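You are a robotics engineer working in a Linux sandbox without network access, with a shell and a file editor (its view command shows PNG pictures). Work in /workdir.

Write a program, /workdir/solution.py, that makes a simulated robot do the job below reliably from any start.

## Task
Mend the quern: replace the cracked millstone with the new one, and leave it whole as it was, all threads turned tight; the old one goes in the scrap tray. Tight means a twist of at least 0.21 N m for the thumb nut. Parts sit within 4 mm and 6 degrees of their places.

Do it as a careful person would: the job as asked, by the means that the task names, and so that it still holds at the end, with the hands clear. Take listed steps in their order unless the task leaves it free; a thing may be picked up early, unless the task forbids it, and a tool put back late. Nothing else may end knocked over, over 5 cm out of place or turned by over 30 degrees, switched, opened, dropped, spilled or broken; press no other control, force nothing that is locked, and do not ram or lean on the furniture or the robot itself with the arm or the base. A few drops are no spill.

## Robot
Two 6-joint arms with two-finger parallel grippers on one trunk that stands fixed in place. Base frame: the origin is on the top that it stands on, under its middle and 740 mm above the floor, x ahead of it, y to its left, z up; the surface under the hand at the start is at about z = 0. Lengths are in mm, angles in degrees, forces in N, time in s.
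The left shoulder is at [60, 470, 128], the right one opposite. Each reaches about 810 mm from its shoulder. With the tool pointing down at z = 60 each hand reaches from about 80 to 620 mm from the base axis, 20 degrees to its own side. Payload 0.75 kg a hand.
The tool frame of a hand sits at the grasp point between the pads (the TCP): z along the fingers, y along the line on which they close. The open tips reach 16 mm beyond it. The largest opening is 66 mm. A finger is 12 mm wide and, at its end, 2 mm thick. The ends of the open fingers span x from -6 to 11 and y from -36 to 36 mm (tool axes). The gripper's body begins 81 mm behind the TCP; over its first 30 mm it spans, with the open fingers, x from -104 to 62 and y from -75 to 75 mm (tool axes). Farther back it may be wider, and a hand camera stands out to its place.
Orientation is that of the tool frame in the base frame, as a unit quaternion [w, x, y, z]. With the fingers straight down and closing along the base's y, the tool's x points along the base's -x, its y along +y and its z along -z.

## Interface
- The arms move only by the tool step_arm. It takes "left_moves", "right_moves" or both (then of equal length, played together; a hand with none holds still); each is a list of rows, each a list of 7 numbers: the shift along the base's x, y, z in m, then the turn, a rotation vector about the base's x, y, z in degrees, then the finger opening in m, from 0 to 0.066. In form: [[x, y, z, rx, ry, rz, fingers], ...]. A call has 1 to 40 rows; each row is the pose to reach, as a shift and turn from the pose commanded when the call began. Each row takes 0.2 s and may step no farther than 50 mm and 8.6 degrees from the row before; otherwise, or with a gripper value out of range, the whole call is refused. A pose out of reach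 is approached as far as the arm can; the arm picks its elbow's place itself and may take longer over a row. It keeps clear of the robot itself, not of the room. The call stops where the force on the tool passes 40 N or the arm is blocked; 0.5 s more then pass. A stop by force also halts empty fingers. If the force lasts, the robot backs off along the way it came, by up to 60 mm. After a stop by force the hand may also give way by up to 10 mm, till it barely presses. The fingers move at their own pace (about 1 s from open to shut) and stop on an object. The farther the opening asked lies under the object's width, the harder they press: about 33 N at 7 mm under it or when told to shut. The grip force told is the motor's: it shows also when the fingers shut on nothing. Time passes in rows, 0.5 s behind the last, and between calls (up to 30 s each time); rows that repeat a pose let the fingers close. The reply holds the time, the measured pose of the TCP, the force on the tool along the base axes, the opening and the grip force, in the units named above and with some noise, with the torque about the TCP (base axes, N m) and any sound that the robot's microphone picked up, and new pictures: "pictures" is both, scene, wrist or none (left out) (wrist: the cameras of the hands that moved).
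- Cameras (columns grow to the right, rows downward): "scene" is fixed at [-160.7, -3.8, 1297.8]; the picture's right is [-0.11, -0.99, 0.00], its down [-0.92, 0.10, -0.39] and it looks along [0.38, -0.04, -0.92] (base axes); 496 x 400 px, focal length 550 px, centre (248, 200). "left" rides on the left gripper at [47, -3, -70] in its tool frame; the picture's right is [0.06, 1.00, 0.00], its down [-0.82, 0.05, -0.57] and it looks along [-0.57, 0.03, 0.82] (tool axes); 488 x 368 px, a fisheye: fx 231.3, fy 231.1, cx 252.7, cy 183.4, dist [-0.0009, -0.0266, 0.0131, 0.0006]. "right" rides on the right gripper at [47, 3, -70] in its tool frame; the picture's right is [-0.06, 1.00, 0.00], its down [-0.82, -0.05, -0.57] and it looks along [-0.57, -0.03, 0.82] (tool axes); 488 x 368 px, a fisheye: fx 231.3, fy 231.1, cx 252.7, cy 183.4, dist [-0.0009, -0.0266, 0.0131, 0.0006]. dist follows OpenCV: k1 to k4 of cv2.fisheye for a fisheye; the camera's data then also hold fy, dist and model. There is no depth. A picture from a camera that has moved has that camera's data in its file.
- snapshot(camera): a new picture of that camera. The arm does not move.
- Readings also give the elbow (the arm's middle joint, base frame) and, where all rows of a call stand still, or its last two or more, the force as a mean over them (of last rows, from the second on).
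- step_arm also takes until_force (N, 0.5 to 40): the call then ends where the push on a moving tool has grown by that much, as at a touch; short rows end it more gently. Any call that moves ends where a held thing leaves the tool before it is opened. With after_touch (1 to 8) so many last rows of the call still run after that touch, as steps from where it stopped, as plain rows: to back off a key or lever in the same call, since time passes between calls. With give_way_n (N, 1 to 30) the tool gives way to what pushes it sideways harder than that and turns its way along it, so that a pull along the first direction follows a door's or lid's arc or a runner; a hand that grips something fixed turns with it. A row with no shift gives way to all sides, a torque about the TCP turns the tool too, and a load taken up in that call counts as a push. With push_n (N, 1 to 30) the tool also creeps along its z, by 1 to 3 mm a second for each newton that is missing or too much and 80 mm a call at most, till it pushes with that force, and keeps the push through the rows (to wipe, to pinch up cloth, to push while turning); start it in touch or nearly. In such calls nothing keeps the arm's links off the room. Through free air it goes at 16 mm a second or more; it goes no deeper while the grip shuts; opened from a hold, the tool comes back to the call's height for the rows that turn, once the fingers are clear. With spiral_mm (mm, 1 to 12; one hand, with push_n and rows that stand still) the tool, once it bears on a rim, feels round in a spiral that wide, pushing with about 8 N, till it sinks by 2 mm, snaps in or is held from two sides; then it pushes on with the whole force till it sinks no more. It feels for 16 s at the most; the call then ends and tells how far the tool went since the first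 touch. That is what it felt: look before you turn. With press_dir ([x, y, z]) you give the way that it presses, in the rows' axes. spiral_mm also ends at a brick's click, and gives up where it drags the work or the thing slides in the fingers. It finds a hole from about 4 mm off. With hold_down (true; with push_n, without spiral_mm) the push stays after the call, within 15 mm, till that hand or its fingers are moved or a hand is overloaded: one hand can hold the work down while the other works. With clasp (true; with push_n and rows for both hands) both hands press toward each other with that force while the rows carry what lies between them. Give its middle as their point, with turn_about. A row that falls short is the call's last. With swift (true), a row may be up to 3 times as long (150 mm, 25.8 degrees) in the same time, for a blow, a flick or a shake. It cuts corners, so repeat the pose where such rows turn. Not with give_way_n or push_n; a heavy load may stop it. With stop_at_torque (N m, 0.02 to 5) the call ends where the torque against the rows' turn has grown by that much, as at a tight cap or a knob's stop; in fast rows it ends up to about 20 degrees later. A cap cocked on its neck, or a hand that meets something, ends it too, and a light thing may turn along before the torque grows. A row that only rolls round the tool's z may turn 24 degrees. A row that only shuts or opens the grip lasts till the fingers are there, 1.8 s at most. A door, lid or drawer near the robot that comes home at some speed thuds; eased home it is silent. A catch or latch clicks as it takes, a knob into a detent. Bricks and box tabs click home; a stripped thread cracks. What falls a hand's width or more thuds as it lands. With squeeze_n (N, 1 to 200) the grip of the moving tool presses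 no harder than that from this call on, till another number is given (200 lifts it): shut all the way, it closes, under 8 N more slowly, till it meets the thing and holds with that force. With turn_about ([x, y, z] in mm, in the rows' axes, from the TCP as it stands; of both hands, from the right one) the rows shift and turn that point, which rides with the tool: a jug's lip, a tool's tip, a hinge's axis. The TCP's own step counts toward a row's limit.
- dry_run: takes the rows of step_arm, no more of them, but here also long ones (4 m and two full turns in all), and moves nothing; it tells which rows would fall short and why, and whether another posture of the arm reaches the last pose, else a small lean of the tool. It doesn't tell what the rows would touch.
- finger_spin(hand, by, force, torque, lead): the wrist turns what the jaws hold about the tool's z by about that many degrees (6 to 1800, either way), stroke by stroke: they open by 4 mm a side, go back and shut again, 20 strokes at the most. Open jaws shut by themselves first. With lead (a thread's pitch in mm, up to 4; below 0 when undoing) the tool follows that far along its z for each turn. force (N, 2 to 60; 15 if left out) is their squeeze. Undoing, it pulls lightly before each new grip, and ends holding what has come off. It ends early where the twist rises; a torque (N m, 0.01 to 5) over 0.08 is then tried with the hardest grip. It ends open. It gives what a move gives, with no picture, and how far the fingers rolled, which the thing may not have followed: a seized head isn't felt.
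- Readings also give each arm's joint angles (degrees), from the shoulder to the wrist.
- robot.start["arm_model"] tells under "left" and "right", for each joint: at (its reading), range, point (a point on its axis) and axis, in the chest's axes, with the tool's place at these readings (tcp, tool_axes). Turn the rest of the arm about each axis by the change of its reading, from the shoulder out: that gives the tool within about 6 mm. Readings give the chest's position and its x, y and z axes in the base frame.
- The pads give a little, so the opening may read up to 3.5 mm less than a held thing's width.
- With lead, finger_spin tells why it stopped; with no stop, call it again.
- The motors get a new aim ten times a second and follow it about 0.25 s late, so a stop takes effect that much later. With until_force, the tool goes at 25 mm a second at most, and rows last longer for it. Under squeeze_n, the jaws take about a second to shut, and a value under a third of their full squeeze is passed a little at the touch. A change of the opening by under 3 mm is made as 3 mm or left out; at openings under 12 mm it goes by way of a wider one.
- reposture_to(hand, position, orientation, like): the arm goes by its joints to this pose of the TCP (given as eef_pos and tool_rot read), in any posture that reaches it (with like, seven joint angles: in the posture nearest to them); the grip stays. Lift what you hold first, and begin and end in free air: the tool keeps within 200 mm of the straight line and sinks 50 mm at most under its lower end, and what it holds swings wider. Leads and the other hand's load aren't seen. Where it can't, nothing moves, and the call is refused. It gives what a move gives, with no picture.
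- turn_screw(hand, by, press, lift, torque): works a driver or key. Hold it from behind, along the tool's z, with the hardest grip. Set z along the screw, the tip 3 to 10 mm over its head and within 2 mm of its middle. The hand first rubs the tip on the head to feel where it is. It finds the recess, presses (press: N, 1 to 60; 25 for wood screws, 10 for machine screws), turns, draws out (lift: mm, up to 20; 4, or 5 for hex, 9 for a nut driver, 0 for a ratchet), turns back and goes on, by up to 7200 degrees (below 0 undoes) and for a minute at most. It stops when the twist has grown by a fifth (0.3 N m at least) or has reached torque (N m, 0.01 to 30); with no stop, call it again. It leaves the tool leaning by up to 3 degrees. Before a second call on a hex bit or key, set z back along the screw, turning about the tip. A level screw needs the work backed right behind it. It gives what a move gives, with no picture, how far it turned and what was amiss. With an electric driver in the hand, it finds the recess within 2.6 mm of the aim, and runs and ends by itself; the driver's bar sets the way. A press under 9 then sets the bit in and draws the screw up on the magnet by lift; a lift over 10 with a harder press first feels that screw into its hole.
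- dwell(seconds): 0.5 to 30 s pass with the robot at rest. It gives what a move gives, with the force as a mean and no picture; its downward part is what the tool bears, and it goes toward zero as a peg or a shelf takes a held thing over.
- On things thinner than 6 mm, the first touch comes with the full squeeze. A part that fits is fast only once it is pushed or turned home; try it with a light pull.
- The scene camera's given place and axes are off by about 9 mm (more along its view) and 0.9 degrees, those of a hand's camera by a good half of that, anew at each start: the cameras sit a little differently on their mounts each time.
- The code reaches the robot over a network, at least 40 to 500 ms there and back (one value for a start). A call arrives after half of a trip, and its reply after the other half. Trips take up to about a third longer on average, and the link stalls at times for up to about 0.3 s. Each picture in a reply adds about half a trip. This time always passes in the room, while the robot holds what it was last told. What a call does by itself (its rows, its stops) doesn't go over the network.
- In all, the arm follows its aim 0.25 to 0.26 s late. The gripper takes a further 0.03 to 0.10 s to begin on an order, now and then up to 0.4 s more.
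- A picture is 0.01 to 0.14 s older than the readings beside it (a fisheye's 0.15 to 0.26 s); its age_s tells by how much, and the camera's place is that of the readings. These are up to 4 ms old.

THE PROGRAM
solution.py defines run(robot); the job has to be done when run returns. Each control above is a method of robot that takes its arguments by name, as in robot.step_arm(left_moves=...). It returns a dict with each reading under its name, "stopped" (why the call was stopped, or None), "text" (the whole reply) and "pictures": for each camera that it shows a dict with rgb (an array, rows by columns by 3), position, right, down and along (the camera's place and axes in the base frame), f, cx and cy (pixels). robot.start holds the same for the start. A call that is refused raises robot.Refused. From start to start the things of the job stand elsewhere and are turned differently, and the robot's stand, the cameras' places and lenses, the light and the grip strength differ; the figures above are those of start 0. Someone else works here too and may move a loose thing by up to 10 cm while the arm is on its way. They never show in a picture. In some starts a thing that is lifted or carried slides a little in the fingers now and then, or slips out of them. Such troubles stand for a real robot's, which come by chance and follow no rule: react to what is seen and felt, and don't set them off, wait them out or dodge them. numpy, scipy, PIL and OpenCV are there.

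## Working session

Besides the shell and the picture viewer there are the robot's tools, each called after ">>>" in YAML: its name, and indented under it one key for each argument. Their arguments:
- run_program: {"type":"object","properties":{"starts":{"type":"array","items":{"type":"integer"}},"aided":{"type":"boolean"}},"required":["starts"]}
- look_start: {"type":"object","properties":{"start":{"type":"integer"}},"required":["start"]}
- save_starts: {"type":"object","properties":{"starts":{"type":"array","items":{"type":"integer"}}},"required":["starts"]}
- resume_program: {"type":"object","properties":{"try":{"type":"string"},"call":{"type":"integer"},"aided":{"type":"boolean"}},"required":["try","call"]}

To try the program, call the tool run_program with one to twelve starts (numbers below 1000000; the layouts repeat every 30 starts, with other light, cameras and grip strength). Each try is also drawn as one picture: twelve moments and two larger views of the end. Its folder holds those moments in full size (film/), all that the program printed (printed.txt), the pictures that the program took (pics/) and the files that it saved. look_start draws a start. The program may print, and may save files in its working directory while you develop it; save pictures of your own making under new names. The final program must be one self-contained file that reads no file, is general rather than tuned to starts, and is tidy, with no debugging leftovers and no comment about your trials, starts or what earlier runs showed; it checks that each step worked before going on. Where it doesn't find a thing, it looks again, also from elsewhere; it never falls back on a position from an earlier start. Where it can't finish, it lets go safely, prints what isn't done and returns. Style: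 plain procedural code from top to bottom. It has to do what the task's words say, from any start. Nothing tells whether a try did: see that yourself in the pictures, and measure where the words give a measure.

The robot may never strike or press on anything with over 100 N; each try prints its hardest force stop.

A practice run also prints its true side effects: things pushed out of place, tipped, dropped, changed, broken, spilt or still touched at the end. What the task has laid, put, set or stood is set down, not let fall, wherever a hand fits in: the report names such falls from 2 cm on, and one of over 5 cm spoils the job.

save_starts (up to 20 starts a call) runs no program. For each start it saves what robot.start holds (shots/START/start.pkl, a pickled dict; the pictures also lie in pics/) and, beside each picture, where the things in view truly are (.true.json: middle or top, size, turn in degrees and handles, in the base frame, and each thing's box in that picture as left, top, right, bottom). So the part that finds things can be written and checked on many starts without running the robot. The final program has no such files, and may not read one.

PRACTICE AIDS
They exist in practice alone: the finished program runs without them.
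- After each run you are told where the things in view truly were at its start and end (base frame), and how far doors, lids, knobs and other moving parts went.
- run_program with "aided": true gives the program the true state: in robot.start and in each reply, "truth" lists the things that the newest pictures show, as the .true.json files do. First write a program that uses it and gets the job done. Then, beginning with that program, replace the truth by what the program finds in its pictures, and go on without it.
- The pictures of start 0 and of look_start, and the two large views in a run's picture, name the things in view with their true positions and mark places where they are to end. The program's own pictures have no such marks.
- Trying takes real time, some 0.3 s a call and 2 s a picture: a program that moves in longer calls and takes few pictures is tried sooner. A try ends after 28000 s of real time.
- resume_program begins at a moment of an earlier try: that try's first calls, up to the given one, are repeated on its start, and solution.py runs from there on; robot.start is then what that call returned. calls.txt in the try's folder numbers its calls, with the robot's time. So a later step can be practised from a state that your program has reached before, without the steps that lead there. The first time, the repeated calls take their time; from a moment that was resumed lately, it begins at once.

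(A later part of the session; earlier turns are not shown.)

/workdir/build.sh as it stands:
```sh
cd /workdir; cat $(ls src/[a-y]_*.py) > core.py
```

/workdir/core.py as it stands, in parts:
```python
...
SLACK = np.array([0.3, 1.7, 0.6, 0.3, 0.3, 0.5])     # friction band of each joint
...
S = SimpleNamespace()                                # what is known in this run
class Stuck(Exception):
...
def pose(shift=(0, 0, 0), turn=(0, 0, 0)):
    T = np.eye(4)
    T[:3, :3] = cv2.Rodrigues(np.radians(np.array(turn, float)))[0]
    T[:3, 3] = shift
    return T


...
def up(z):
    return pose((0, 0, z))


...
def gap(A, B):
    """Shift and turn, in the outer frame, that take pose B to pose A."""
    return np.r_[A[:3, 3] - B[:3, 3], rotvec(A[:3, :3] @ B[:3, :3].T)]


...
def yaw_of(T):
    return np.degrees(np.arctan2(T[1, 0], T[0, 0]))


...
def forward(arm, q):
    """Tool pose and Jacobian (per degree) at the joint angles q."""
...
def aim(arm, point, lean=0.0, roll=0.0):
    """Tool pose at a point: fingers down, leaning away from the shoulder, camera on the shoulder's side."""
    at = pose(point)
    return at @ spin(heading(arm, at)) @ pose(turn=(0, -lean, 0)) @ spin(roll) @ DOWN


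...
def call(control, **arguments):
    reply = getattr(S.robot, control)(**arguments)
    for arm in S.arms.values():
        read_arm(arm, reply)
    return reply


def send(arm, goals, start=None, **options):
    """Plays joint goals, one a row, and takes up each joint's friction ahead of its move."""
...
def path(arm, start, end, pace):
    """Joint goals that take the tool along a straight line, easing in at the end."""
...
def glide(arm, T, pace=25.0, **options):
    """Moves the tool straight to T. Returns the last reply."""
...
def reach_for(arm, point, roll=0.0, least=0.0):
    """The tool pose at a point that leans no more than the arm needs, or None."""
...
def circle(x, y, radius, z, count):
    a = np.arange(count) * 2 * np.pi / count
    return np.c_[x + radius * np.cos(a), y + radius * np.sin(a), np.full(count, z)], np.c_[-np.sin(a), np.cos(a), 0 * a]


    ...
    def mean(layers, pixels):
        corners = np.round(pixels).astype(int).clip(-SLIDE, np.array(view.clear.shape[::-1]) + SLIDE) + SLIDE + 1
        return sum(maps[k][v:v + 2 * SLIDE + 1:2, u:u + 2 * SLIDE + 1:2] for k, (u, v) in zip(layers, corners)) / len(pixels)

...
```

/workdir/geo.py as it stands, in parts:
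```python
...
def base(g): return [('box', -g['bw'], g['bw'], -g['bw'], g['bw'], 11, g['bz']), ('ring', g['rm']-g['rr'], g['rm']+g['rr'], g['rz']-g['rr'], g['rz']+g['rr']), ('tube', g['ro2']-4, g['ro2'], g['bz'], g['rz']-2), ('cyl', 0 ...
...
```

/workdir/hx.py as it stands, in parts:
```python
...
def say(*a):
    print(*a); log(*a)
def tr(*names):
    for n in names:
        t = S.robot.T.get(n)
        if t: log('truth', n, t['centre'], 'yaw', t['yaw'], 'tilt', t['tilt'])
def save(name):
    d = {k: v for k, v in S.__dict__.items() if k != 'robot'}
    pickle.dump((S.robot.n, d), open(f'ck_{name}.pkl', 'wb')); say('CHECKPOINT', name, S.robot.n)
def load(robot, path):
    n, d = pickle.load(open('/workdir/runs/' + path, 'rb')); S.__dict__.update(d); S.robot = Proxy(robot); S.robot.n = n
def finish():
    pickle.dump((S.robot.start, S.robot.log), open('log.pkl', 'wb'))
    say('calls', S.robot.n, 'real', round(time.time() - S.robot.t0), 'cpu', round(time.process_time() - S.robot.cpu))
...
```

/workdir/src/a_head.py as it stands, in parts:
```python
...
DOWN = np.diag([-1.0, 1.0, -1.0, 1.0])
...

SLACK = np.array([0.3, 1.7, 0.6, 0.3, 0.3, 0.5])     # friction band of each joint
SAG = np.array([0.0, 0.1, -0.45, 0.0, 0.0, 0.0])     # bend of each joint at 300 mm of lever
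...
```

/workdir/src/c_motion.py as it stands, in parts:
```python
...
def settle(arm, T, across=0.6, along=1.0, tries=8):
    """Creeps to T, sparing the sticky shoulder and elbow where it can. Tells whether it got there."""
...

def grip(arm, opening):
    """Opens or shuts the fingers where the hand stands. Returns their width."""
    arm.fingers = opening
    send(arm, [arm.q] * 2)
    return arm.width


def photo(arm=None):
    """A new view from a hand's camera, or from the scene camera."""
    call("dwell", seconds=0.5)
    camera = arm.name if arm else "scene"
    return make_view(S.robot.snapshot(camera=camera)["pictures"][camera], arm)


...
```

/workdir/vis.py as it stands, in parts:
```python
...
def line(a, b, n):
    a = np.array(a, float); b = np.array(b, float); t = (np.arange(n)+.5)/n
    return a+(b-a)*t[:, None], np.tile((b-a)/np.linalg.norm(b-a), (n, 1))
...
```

```bash
cd /workdir; cat > solution.py <<'E'
import sys; sys.path.insert(0, '/workdir')
from hx import *
def raw(arm, cmds):
    origin = forward(arm, arm.command)[0]
    rows = [[*map(float, gap(forward(arm, c)[0], origin) / [1000, 1000, 1000, 1, 1, 1]), arm.fingers / 1000] for c in cmds]
    arm.command = cmds[-1]
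    return call("step_arm", **{arm.name + "_moves": rows}, pictures="none")
def run(robot):
    load(robot, '010_start0/ck_cal.pkl')
    try:
        arm = S.arms['right']; c = S.base.at[:3, 3]; rec = []
        glide(arm, reach_for(arm, (c[0], c[1], 215)), 35)
        glide(arm, aim(arm, (c[0], c[1], 190), 0, 0))
        unit = np.array([0.06, 0.25, 0.12, 0.08, 0.08, 0.1])
        rec.append((arm.command.copy(), arm.q.copy()))
        for d in [1] * 14 + [-1] * 18 + [2] * 8 + [-3] * 5 + [4, 4, 4, -6, -1, -1, -1, -1, 7, 1, 1, 1]:
            raw(arm, [arm.command + d * unit]); rec.append((arm.command.copy(), arm.q.copy()))
        pickle.dump(rec, open('rec.pkl', 'wb'))
        for d in (1, -1, -1, 1):
            q0 = arm.q
            raw(arm, [arm.command + [0, 0, 0, 0, 0, d * 8 * i] for i in range(1, 20)]); say(np.round(arm.q - q0, 2).tolist())
        try:
            q0 = arm.q; raw(arm, [arm.command + [0, 0, 0, 0, 0, 22 * i] for i in range(1, 8)]); say(np.round(arm.q - q0, 2).tolist())
        except robot.Refused as e: say('refused', e)
    finally:
        finish()
E
```

```text
(no output)
```

>>> resume_program:
  try: "010_start0"
  call: 85
  aided: true

```text
start 0: the program ran to its end; ended at 265 s after 65 calls; force stops 0; side effects: none; picture: runs/011_start0/film.png
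truly, at the start (base frame, mm): quern base middle [317.0, -12.0, 75.0], turned -48.0 degrees; millstone middle [303.0, 202.0, 40.0], turned 93.0 degrees; quern crank middle [312.0, -6.0, 140.0], turned -48.0 degrees; thumb nut middle [311.0, -5.0, 130.0], turned -48.0 degrees; cracked millstone middle [311.0, -5.0, 94.0], turned -48.0 degrees; scrap top [244.0, -213.0, 15.0], turned -88.0 degrees; scrap tray middle [244.0, -213.0, 22.0], turned -88.0 degrees; quern board middle [308.0, -18.0, 6.0], turned -88.0 degrees; quern leaflet middle [645.0, -22.0, 133.0], turned -77.0 degrees
truly, at the end (base frame, mm): quern base middle [317.0, -12.0, 75.0], turned -48.0 degrees; millstone middle [303.0, 202.0, 40.0], turned 93.0 degrees; quern crank middle [312.0, -6.0, 140.0], turned -48.0 degrees; thumb nut middle [311.0, -5.0, 130.0], turned -48.0 degrees; cracked millstone middle [311.0, -5.0, 94.0], turned -48.0 degrees; scrap top [244.0, -213.0, 15.0], turned -88.0 degrees; quern board middle [308.0, -18.0, 6.0], turned -88.0 degrees; scrap tray middle [244.0, -213.0, 22.0], turned -88.0 degrees; quern leaflet middle [645.0, -22.0, 133.0], turned -77.0 degrees
[0.13, 0.27, -0.09, 0.16, 0.02, 152.16]
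[-0.04, -0.04, 0.35, -0.09, -0.29, -151.3]
[0.03, 0.07, -0.06, 0.03, 0.21, -152.27]
[-0.03, 0.03, 0.23, 0.05, -0.12, 151.62]
[-0.01, -0.02, 0.07, -0.05, -0.2, 153.92]
calls 150 real 69 cpu 0
```

```bash
cd /workdir; cat > p1.py <<'E'
import pickle,numpy as np,cv2,sys
rec=pickle.load(open(sys.argv[1],'rb')); C=np.array([r[0] for r in rec]); Q=np.array([r[1] for r in rec])
im=np.full((1000,1500,3),255,np.uint8)
for j in range(6):
    c=C[:,j]-C[0,j]; q=Q[:,j]-C[0,j]; s=420/max(np.ptp(c),np.ptp(q)); ox=500*(j%3)+40; oy=500*(j//3)+460
    P=np.c_[ox+(c-c.min())*s, oy-(q-q.min())*s].astype(int)
    for k in range(1,len(P)): cv2.line(im,tuple(P[k-1].tolist()),tuple(P[k].tolist()),(255,0,0) if c[k]>c[k-1] else (0,0,255),1); cv2.circle(im,tuple(P[k].tolist()),3,(0,0,0) if k<33 else (0,160,0),-1)
    cv2.putText(im,f'j{j} span {420/s:.2f} c-q {np.min(c-q):.2f}..{np.max(c-q):.2f}',(ox,oy-435),0,0.6,(0,0,0))
cv2.imwrite('v/a.png',im)
E
python3 p1.py runs/011_start0/rec.pkl; tail -7 runs/011_start0/log.txt | cut -c1-200
```

```text
148 step_arm t=258.1  r rows=19 at=[301.7  -3.4 159.5] tilt=[-3.8  2.7] j7=-143.5 F=[1.5, 3.4, 0.8] T=[-0.07, 0.04, -0.01] w=66.0/0.1
    [0.03, 0.07, -0.06, 0.03, 0.21, -152.27]
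149 step_arm t=262.6  r rows=19 at=[301.8  -3.4 158.1] tilt=[-3.8  2.8] j7=8.2 F=[-1.3, -4.6, -2.2] T=[0.09, -0.05, -0.02] w=66.0/0.1
    [-0.03, 0.03, 0.23, 0.05, -0.12, 151.62]
150 step_arm t=264.8  r rows=7 at=[302.2  -3.3 157.9] tilt=[-3.8  2.7] j7=162.1 F=[0.9, 1.6, -0.1] T=[0.02, -0.04, -0.01] w=66.0/0.0
    [-0.01, -0.02, 0.07, -0.05, -0.2, 153.92]
    calls 150 real 69 cpu 0
```

View /workdir/v/a.png

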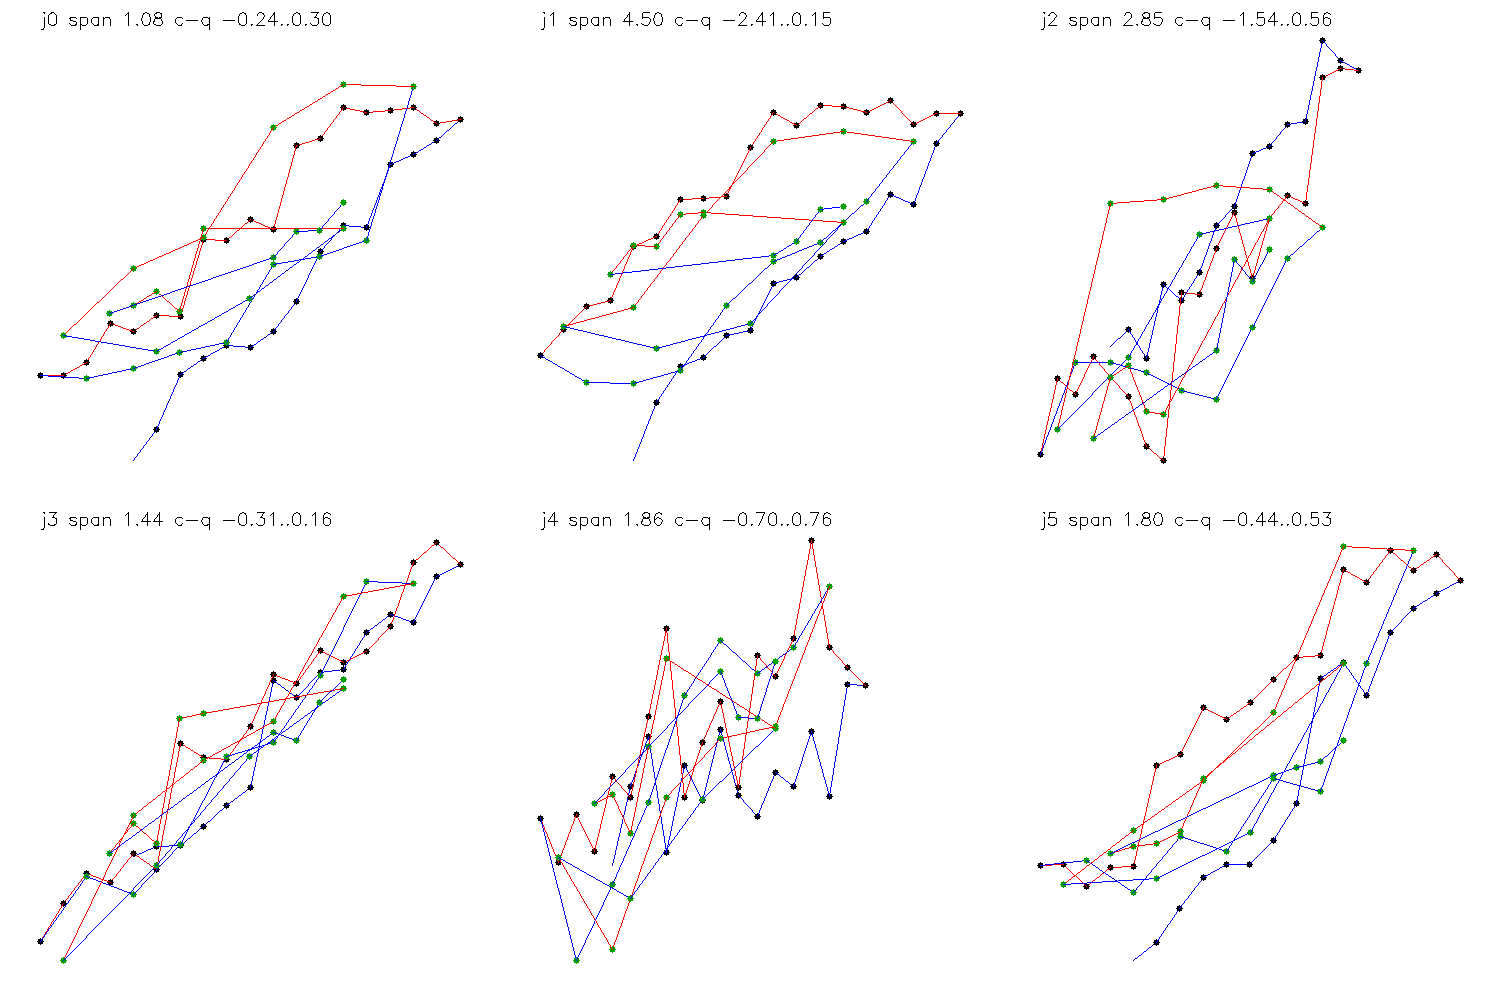

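```bash
cd /workdir; python3 - <<'E'
import pickle,numpy as np
np.set_printoptions(precision=2,suppress=True,linewidth=200)
st,log=pickle.load(open('runs/011_start0/log.pkl','rb')); rec=pickle.load(open('runs/011_start0/rec.pkl','rb'))
k0=len(log)-5-len(rec)
out=[]
for (c,q),l in zip(rec,log[k0:]):
    r=l[3]; raw=np.delete(r['right_joint angles'],2); out.append((c,raw))
    if len(out)<36: print(q-raw,r['right_eef_pos'],r['right_tool_rot'],raw,r['right_elbow'])
pickle.dump(out,open('v/rec.pkl','wb'))
E
python3 p1.py v/rec.pkl
```

```text
[-0.03  0.1  -0.28 -0.02  0.17  0.01] [311.4, -8.2, 195.2] [-0.011, -0.454, 0.891, 0.019] [ 60.5  38.5  38.3   2.6 103.1   7. ] [175.0, -266.9, 325.9]
[-0.06  0.11 -0.16  0.02  0.12 -0.11] [310.3, -8.5, 189.0] [-0.019, -0.454, 0.891, 0.014] [ 60.6  39.1  38.3   2.6 103.5   7.2] [176.1, -264.9, 322.8]
[-0.01  0.09 -0.26  0.02  0.14 -0.07] [309.2, -7.8, 186.5] [-0.022, -0.454, 0.891, 0.012] [ 60.7  39.5  38.2   2.6 103.7   7.3] [175.9, -264.0, 321.9]
[ 0.03 -0.    0.04  0.09 -0.07 -0.03] [309.0, -6.9, 183.0] [-0.023, -0.453, 0.891, 0.012] [ 60.7  39.7  38.4   2.6 103.4   7.4] [176.2, -263.1, 321.0]
[-0.04  0.12 -0.27  0.06  0.12 -0.08] [308.1, -7.4, 181.5] [-0.027, -0.453, 0.891, 0.01] [ 60.8  39.8  38.6   2.7 103.6   7.5] [175.9, -261.8, 320.1]
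[-0.04  0.18 -0.27  0.12  0.16 -0.08] [308.0, -7.2, 180.0] [-0.028, -0.453, 0.891, 0.01] [ 60.8  39.8  38.8   2.7 103.4   7.5] [175.9, -261.8, 320.1]
[-0.    0.09 -0.16  0.09  0.08 -0.07] [305.9, -7.7, 173.9] [-0.038, -0.453, 0.891, 0.007] [ 60.8  40.4  39.    3.1 103.8   7.6] [177.0, -261.0, 318.1]
[-0.02  0.15 -0.13  0.03  0.08  0.08] [305.8, -6.8, 172.6] [-0.037, -0.452, 0.891, 0.007] [ 60.9  40.4  39.1   3.1 103.5   7.6] [177.0, -259.9, 318.0]
[ 0.    0.07 -0.26  0.01  0.19  0.02] [304.3, -6.5, 168.8] [-0.041, -0.449, 0.893, 0.005] [ 61.   40.7  39.6   3.2 103.3   8.2] [177.0, -259.1, 317.0]
[ 0.07  0.04 -0.12 -0.08  0.09  0.09] [303.4, -6.8, 167.1] [-0.044, -0.449, 0.893, 0.003] [ 61.   40.9  39.5   3.3 103.6   8.2] [177.1, -258.9, 316.1]
[-0.03  0.15 -0.17 -0.05  0.12 -0.15] [303.0, -6.7, 165.4] [-0.046, -0.45, 0.892, 0.003] [ 61.1  40.9  39.7   3.4 103.5   8.3] [177.1, -258.9, 316.1]
[-0.07  0.14 -0.25  0.01  0.07  0.02] [301.2, -6.5, 161.8] [-0.051, -0.449, 0.892, 0.0] [ 61.3  41.3  39.8   3.4 103.8   8.4] [177.1, -257.0, 314.1]
[-0.05 -0.07  0.1  -0.11 -0.12  0.02] [300.8, -6.9, 160.0] [-0.052, -0.448, 0.892, -0.001] [ 61.3  41.4  40.    3.5 103.7   8.5] [177.1, -257.0, 314.1]
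[-0.01  0.08 -0.13  0.04  0.07 -0.02] [299.6, -7.4, 154.9] [-0.06, -0.448, 0.892, -0.005] [ 61.3  41.9  40.1   3.5 104.    8.6] [178.0, -255.0, 310.9]
[ 0.04  0.11 -0.1  -0.02 -0.03 -0.06] [299.2, -6.8, 152.3] [-0.062, -0.448, 0.892, -0.006] [ 61.3  42.2  40.    3.6 104.1   8.7] [177.9, -254.0, 310.1]
[-0.07  0.1  -0.19  0.06  0.05  0.05] [298.9, -7.0, 152.3] [-0.063, -0.447, 0.892, -0.006] [ 61.4  42.2  40.1   3.6 104.1   8.7] [177.9, -254.0, 310.1]
[-0.03 -0.01  0.05 -0.01 -0.06 -0.02] [298.7, -7.1, 153.7] [-0.062, -0.448, 0.892, -0.006] [ 61.4  42.2  39.8   3.6 104.3   8.7] [177.9, -254.0, 310.1]
[-0.03  0.24 -0.41 -0.03  0.21  0.07] [299.8, -6.8, 155.6] [-0.06, -0.447, 0.892, -0.007] [ 61.4  42.2  39.4   3.4 104.5   8.7] [177.9, -254.0, 310.1]
[-0.04  0.02 -0.15 -0.11  0.08 -0.07] [300.7, -5.8, 156.3] [-0.056, -0.448, 0.892, -0.005] [ 61.4  42.3  39.2   3.4 104.2   8.7] [177.9, -254.0, 310.1]
[-0.03  0.18 -0.31 -0.05  0.11 -0.01] [301.2, -4.9, 156.4] [-0.054, -0.448, 0.893, -0.004] [ 61.4  42.2  39.2   3.3 104.    8.7] [177.9, -254.0, 310.1]
[-0.11  0.2  -0.32  0.09  0.2   0.02] [302.1, -4.5, 158.3] [-0.052, -0.45, 0.891, -0.002] [ 61.4  42.2  38.8   3.2 104.    8.3] [177.9, -254.0, 310.1]
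[-0.02 -0.02  0.03 -0.02 -0.08  0.01] [302.9, -4.1, 157.9] [-0.049, -0.45, 0.892, -0.001] [ 61.3  42.2  38.9   3.2 103.7   8.3] [178.1, -255.2, 310.0]
[-0.04  0.11 -0.32  0.01  0.2   0.11] [304.3, -5.5, 158.0] [-0.051, -0.449, 0.892, -0.002] [ 61.1  42.2  39.    3.2 103.8   8.1] [178.9, -255.0, 310.0]
[-0.01  0.05 -0.12 -0.07  0.02  0.02] [305.2, -4.6, 162.8] [-0.044, -0.45, 0.892, 0.001] [ 61.1  41.9  38.5   3.1 103.8   8.1] [178.1, -256.1, 312.0]
[-0.07  0.12 -0.21  0.02  0.07 -0.06] [306.2, -4.6, 167.5] [-0.038, -0.45, 0.892, 0.004] [ 61.1  41.3  38.6   2.9 103.5   8.1] [177.1, -257.0, 314.0]
[-0.07  0.1  -0.15  0.02  0.02 -0.01] [306.3, -4.4, 173.5] [-0.035, -0.45, 0.892, 0.006] [ 61.1  41.3  37.4   2.9 104.3   8.1] [176.9, -258.2, 313.9]
[-0.06  0.08 -0.15  0.07  0.03 -0.01] [308.3, -4.2, 173.1] [-0.033, -0.45, 0.892, 0.008] [ 60.9  41.3  37.5   2.9 103.9   7.9] [178.1, -258.0, 313.9]
[ 0.04  0.09 -0.12 -0.06  0.08 -0.05] [309.6, -4.8, 174.9] [-0.028, -0.45, 0.893, 0.007] [ 60.8  40.9  37.8   2.6 103.5   7.9] [177.9, -259.1, 316.1]
[-0.   -0.02  0.01 -0.01 -0.04 -0.09] [309.4, -5.5, 175.3] [-0.029, -0.453, 0.891, 0.007] [ 60.8  40.9  37.8   2.6 103.7   7.5] [177.9, -259.1, 316.1]
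[ 0.02  0.11 -0.25  0.09  0.13  0.01] [309.7, -5.3, 179.8] [-0.023, -0.453, 0.891, 0.01] [ 60.8  40.2  38.2   2.4 103.2   7.4] [176.0, -261.0, 319.0]
[ 0.02  0.14 -0.2   0.02  0.1  -0.07] [310.4, -5.7, 181.7] [-0.022, -0.453, 0.891, 0.011] [ 60.7  40.1  37.9   2.5 103.4   7.4] [177.1, -261.9, 319.1]
[-0.02 -0.    0.    0.02 -0.01  0.02] [311.1, -5.8, 183.4] [-0.019, -0.452, 0.892, 0.012] [ 60.7  40.   37.8   2.4 103.3   7.4] [176.9, -261.9, 320.1]
[-0.02  0.12 -0.11 -0.01  0.08  0.02] [311.6, -5.8, 188.6] [-0.014, -0.452, 0.892, 0.014] [ 60.7  39.6  37.4   2.3 103.4   7.4] [175.9, -263.0, 320.9]
[-0.02  0.03  0.02  0.01 -0.05  0.04] [311.2, -5.1, 188.1] [-0.013, -0.452, 0.892, 0.017] [ 60.7  39.4  37.9   2.5 102.9   7.4] [175.8, -264.0, 322.0]
[ 0.    0.02  0.01 -0.05 -0.11 -0.1 ] [310.6, -6.1, 188.2] [-0.015, -0.453, 0.891, 0.015] [ 60.7  39.4  37.9   2.5 103.3   7.4] [175.8, -264.0, 322.0]
```

View /workdir/v/a.png

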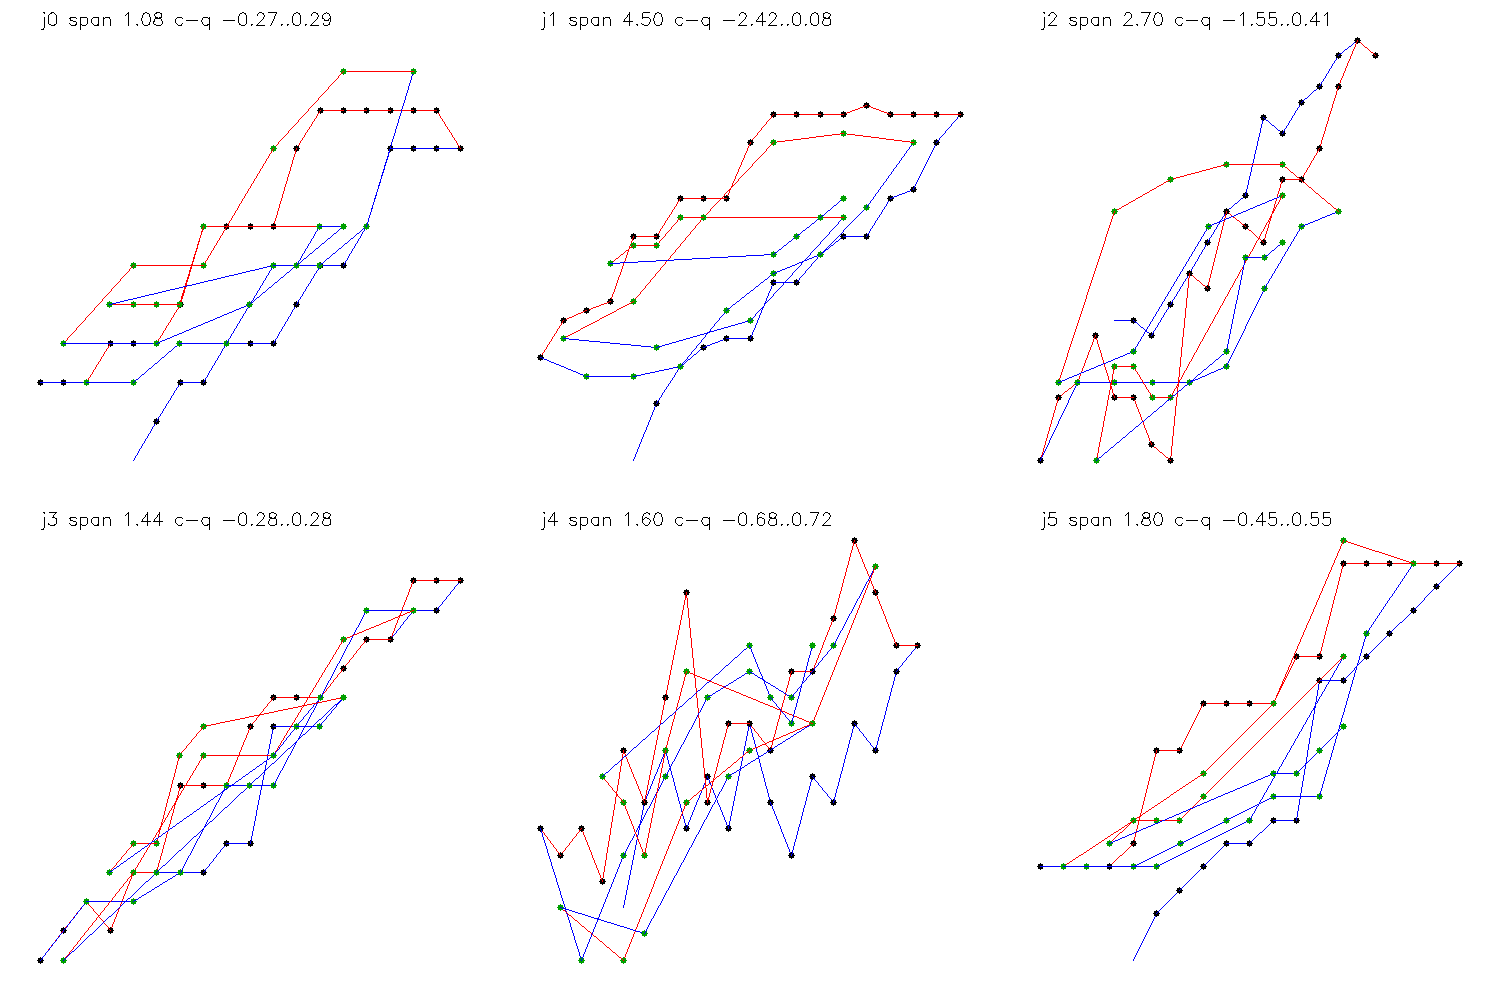

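```bash
cd /workdir; cat > solution.py <<'E'
import sys; sys.path.insert(0, '/workdir')
from hx import *
import core
def once(arm, T, gain, across=0.6, along=1.2, pen=0.3):
    weight = 1 / np.array([across, across, along, 0.7, 0.7, 0.7])
    error = gap(T, arm.at) * weight
    J, options = forward(arm, arm.q)[1] * weight[:, None], []
    for moving in ([1, 1, 1, 1, 1, 1], [1, 0, 1, 1, 1, 1], [1, 1, 0, 1, 1, 1], [1, 0, 0, 1, 1, 1]):
        change = np.linalg.lstsq(J * moving, error, rcond=None)[0]
        options.append((np.sum((error - J @ change) ** 2) + pen * (moving[1] + moving[2]), change))
    change = min(options, key=lambda option: option[0])[1] * gain
    send(arm, [arm.q + change * k / 2 for k in range(1, 3)])
def run(robot):
    load(robot, '010_start0/ck_cal.pkl')
    try:
        arm = S.arms['right']; c = S.base.at[:3, 3]; rec = {}
        glide(arm, reach_for(arm, (c[0], c[1], 215)), 35)
        glide(arm, aim(arm, (c[0], c[1], 190), 0, 0))
        for k in range(5):
            send(arm, [arm.q] * 2); say(arm.q.round(2).tolist(), arm.at[:3, 3])
        for name, slack, gain, pen in (('A', [0.3, 1.7, 0.6, 0.3, 0.3, 0.5], 1, .3), ('B', [0.3, 1.7, 0.3, 0.1, 0.1, 0.4], 0.8, .3), ('C', [0.2, 1.5, 0, 0, 0, 0.4], 0.8, .3), ('D', [0.2, 1.5, 0.3, 0, 0.1, 0.4], 0.9, 2)):
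            core.SLACK[:] = slack; rng = np.random.default_rng(0); E = []
            for k in range(8):
                T = aim(arm, (c[0] + rng.normal() * 4, c[1] + rng.normal() * 4, (190, 168)[k % 2]), 0, 0)
                glide(arm, T, 8); e = [gap(T, arm.at)]
                for i in range(4):
                    once(arm, T, gain, pen=pen); e.append(gap(T, arm.at))
                E.append(e)
            E = np.array(E); rec[name] = E
            say(name, 'lat', np.sqrt((E[:, :, :2] ** 2).sum(2).mean(0)).round(2).tolist(), 'z', np.sqrt((E[:, :, 2] ** 2).mean(0)).round(2).tolist(), 'tilt', np.sqrt((E[:, :, 3:5] ** 2).sum(2).mean(0)).round(2).tolist())
        pickle.dump(rec, open('rec.pkl', 'wb'))
    finally:
        finish()
E
```

```text
(no output)
```

>>> resume_program:
  try: "010_start0"
  call: 85
  aided: true

```text
start 0: the program ran to its end; ended at 384 s after 168 calls; force stops 0; side effects: none; picture: runs/012_start0/film.png
truly, at the start (base frame, mm): quern base middle [317.0, -12.0, 75.0], turned -48.0 degrees; millstone middle [303.0, 202.0, 40.0], turned 93.0 degrees; quern crank middle [312.0, -6.0, 140.0], turned -48.0 degrees; thumb nut middle [311.0, -5.0, 130.0], turned -48.0 degrees; cracked millstone middle [311.0, -5.0, 94.0], turned -48.0 degrees; scrap top [244.0, -213.0, 15.0], turned -88.0 degrees; scrap tray middle [244.0, -213.0, 22.0], turned -88.0 degrees; quern board middle [308.0, -18.0, 6.0], turned -88.0 degrees; quern leaflet middle [645.0, -22.0, 133.0], turned -77.0 degrees
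truly, at the end (base frame, mm): quern base middle [317.0, -12.0, 75.0], turned -48.0 degrees; millstone middle [303.0, 202.0, 40.0], turned 93.0 degrees; quern crank middle [312.0, -6.0, 140.0], turned -48.0 degrees; thumb nut middle [311.0, -5.0, 130.0], turned -48.0 degrees; cracked millstone middle [311.0, -5.0, 94.0], turned -48.0 degrees; scrap top [244.0, -213.0, 15.0], turned -88.0 degrees; quern board middle [308.0, -18.0, 6.0], turned -88.0 degrees; scrap tray middle [244.0, -213.0, 22.0], turned -88.0 degrees; quern leaflet middle [645.0, -22.0, 133.0], turned -77.0 degrees
[60.48, 38.54, 38.21, 2.58, 103.15, 7.02] [311.4  -5.5 191.1]
[60.49, 38.5, 38.32, 2.58, 103.08, 7.02] [311.3  -5.5 190.9]
[60.5, 38.46, 38.42, 2.58, 103.01, 7.03] [311.2  -5.6 190.7]
[60.51, 38.69, 38.07, 2.55, 103.29, 7.05] [311.2  -5.4 190.4]
[60.53, 38.66, 38.23, 2.55, 103.17, 7.06] [311.1  -5.4 189.9]
A lat [1.39, 1.19, 0.83, 1.09, 1.0] z [2.21, 1.45, 1.83, 1.51, 0.88] tilt [0.33, 0.35, 0.27, 0.26, 0.24]
B lat [1.61, 1.07, 1.02, 0.73, 0.9] z [3.19, 2.5, 3.23, 1.66, 1.08] tilt [0.39, 0.36, 0.32, 0.34, 0.41]
C lat [1.67, 1.19, 1.09, 0.8, 0.6] z [2.11, 1.48, 1.64, 1.78, 1.6] tilt [0.41, 0.17, 0.41, 0.23, 0.3]
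D lat [1.92, 0.7, 0.8, 0.96, 1.05] z [2.12, 2.12, 2.59, 1.77, 1.14] tilt [0.35, 0.32, 0.43, 0.3, 0.27]
calls 253 real 160 cpu 1
```

```bash
cd /workdir; python3 - <<'E'
s=open('src/a_head.py').read()
s=s.replace("SLACK = np.array([0.3, 1.7, 0.6, 0.3, 0.3, 0.5])   ","SLACK = np.array([0.25, 1.6, 0.3, 0.1, 0.1, 0.4])  ")
open('src/a_head.py','w').write(s)
s=open('src/c_motion.py').read()
s=s.replace("change = min(options, key=lambda option: option[0])[1]\n","change = 0.85 * min(options, key=lambda option: option[0])[1]\n")
s=s.replace("def grip(",'''def roll(arm, angle, pace=20.0, **options):
    """Turns the wrist alone; a positive angle is counter-clockwise from above."""
    turn = angle * np.sign(forward(arm, arm.q)[1][5, 5]) * np.eye(6)[5]
    calls = int(abs(angle) / 170) + 1
    for _ in range(calls):
        count = int(abs(angle) / calls / pace) + 1
        reply = send(arm, [arm.q + turn * k / count / calls for k in range(1, count + 1)], **options)
    return reply


def rolled(arm):
    """How far the wrist stands from its middle, counter-clockwise from above."""
    return arm.q[5] * np.sign(forward(arm, arm.q)[1][5, 5])


def grip(''')
s=s.replace('''def grip(arm, opening):''','''def grip(arm, opening, squeeze=200):''').replace("    send(arm, [arm.q] * 2)\n","    send(arm, [arm.q] * 2, squeeze_n=squeeze)\n")
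open('src/c_motion.py','w').write(s)
E
sh build.sh
cat > solution.py <<'E'
import sys; sys.path.insert(0, '/workdir')
from hx import *
def run(robot):
    load(robot, '010_start0/ck_cal.pkl')
    try:
        arm = S.arms['right']; c = S.base.at[:3, 3]
        glide(arm, reach_for(arm, (c[0], c[1], 215)), 35)
        arm.fingers = 44
        glide(arm, aim(arm, (c[0], c[1], 165)))
        roll(arm, -165 - rolled(arm))
        z = 142.5; views = []
        for k in range(8):
            T = pose((c[0], c[1], z), (0, 0, yaw_of(arm.at) + 180)) @ DOWN
            if k == 0: glide(arm, T, 8)
            log('settled', settle(arm, T, 0.8, 1.2), gap(T, arm.at))
            views.append(photo(arm)); tr('thumb nut', 'quern crank', 'quern base')
            grip(arm, 0, 20)
            roll(arm, 165 - rolled(arm))
            views.append(photo(arm)); tr('thumb nut', 'quern crank', 'quern base')
            z0 = arm.at[2, 3]; here = arm.at
            glide(arm, up(10) @ arm.at, 4); say(k, 'rose', arm.at[2, 3] - z0, arm.width)
            views.append(photo(arm)); tr('thumb nut', 'quern crank', 'quern base')
            if arm.at[2, 3] - z0 > 5: break
            glide(arm, here, 8)
            grip(arm, 44)
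            roll(arm, -165 - rolled(arm))
            z = S.robot.T['thumb nut']['centre'][2] + 12
            save(f'stroke{k}')
        glide(arm, up(25) @ arm.at, 4); views.append(photo(arm)); tr('thumb nut', 'quern crank', 'quern base')
        save('off')
        pickle.dump(views, open('views.pkl', 'wb'))
    finally:
        finish()
E
```

```text
(no output)
```

>>> resume_program:
  try: "010_start0"
  call: 85
  aided: true

```text
start 0: the program ran to its end; ended at 381 s after 142 calls; force stops 0; side effects: none; picture: runs/013_start0/film.png
truly, at the start (base frame, mm): quern base middle [317.0, -12.0, 75.0], turned -48.0 degrees; millstone middle [303.0, 202.0, 40.0], turned 93.0 degrees; quern crank middle [312.0, -6.0, 140.0], turned -48.0 degrees; thumb nut middle [311.0, -5.0, 130.0], turned -48.0 degrees; cracked millstone middle [311.0, -5.0, 94.0], turned -48.0 degrees; scrap top [244.0, -213.0, 15.0], turned -88.0 degrees; scrap tray middle [244.0, -213.0, 22.0], turned -88.0 degrees; quern board middle [308.0, -18.0, 6.0], turned -88.0 degrees; quern leaflet middle [645.0, -22.0, 133.0], turned -77.0 degrees
truly, at the end (base frame, mm): quern base middle [315.0, -13.0, 75.0], turned -46.0 degrees; millstone middle [303.0, 202.0, 40.0], turned 93.0 degrees; quern crank middle [310.0, -8.0, 140.0], turned -46.0 degrees; thumb nut middle [308.0, -6.0, 139.0], turned 17.0 degrees; cracked millstone middle [308.0, -6.0, 94.0], turned -46.0 degrees; scrap top [244.0, -213.0, 15.0], turned -88.0 degrees; quern board middle [308.0, -18.0, 6.0], turned -88.0 degrees; scrap tray middle [244.0, -213.0, 22.0], turned -88.0 degrees; quern leaflet middle [645.0, -22.0, 133.0], turned -77.0 degrees
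0 rose 0.2867384514852631 28.4
CHECKPOINT stroke0 104
1 rose 0.08033019924576479 28.4
CHECKPOINT stroke1 120
2 rose 0.18095345178659272 28.4
CHECKPOINT stroke2 138
3 rose 0.10382138567015886 28.4
CHECKPOINT stroke3 158
4 rose 0.06828738852260585 28.4
CHECKPOINT stroke4 178
5 rose 0.09143537693853432 28.4
CHECKPOINT stroke5 193
6 rose 3.884585996255936 28.4
CHECKPOINT stroke6 210
7 rose 7.210519650465699 0.0
CHECKPOINT off 227
calls 227 real 311 cpu 1
```

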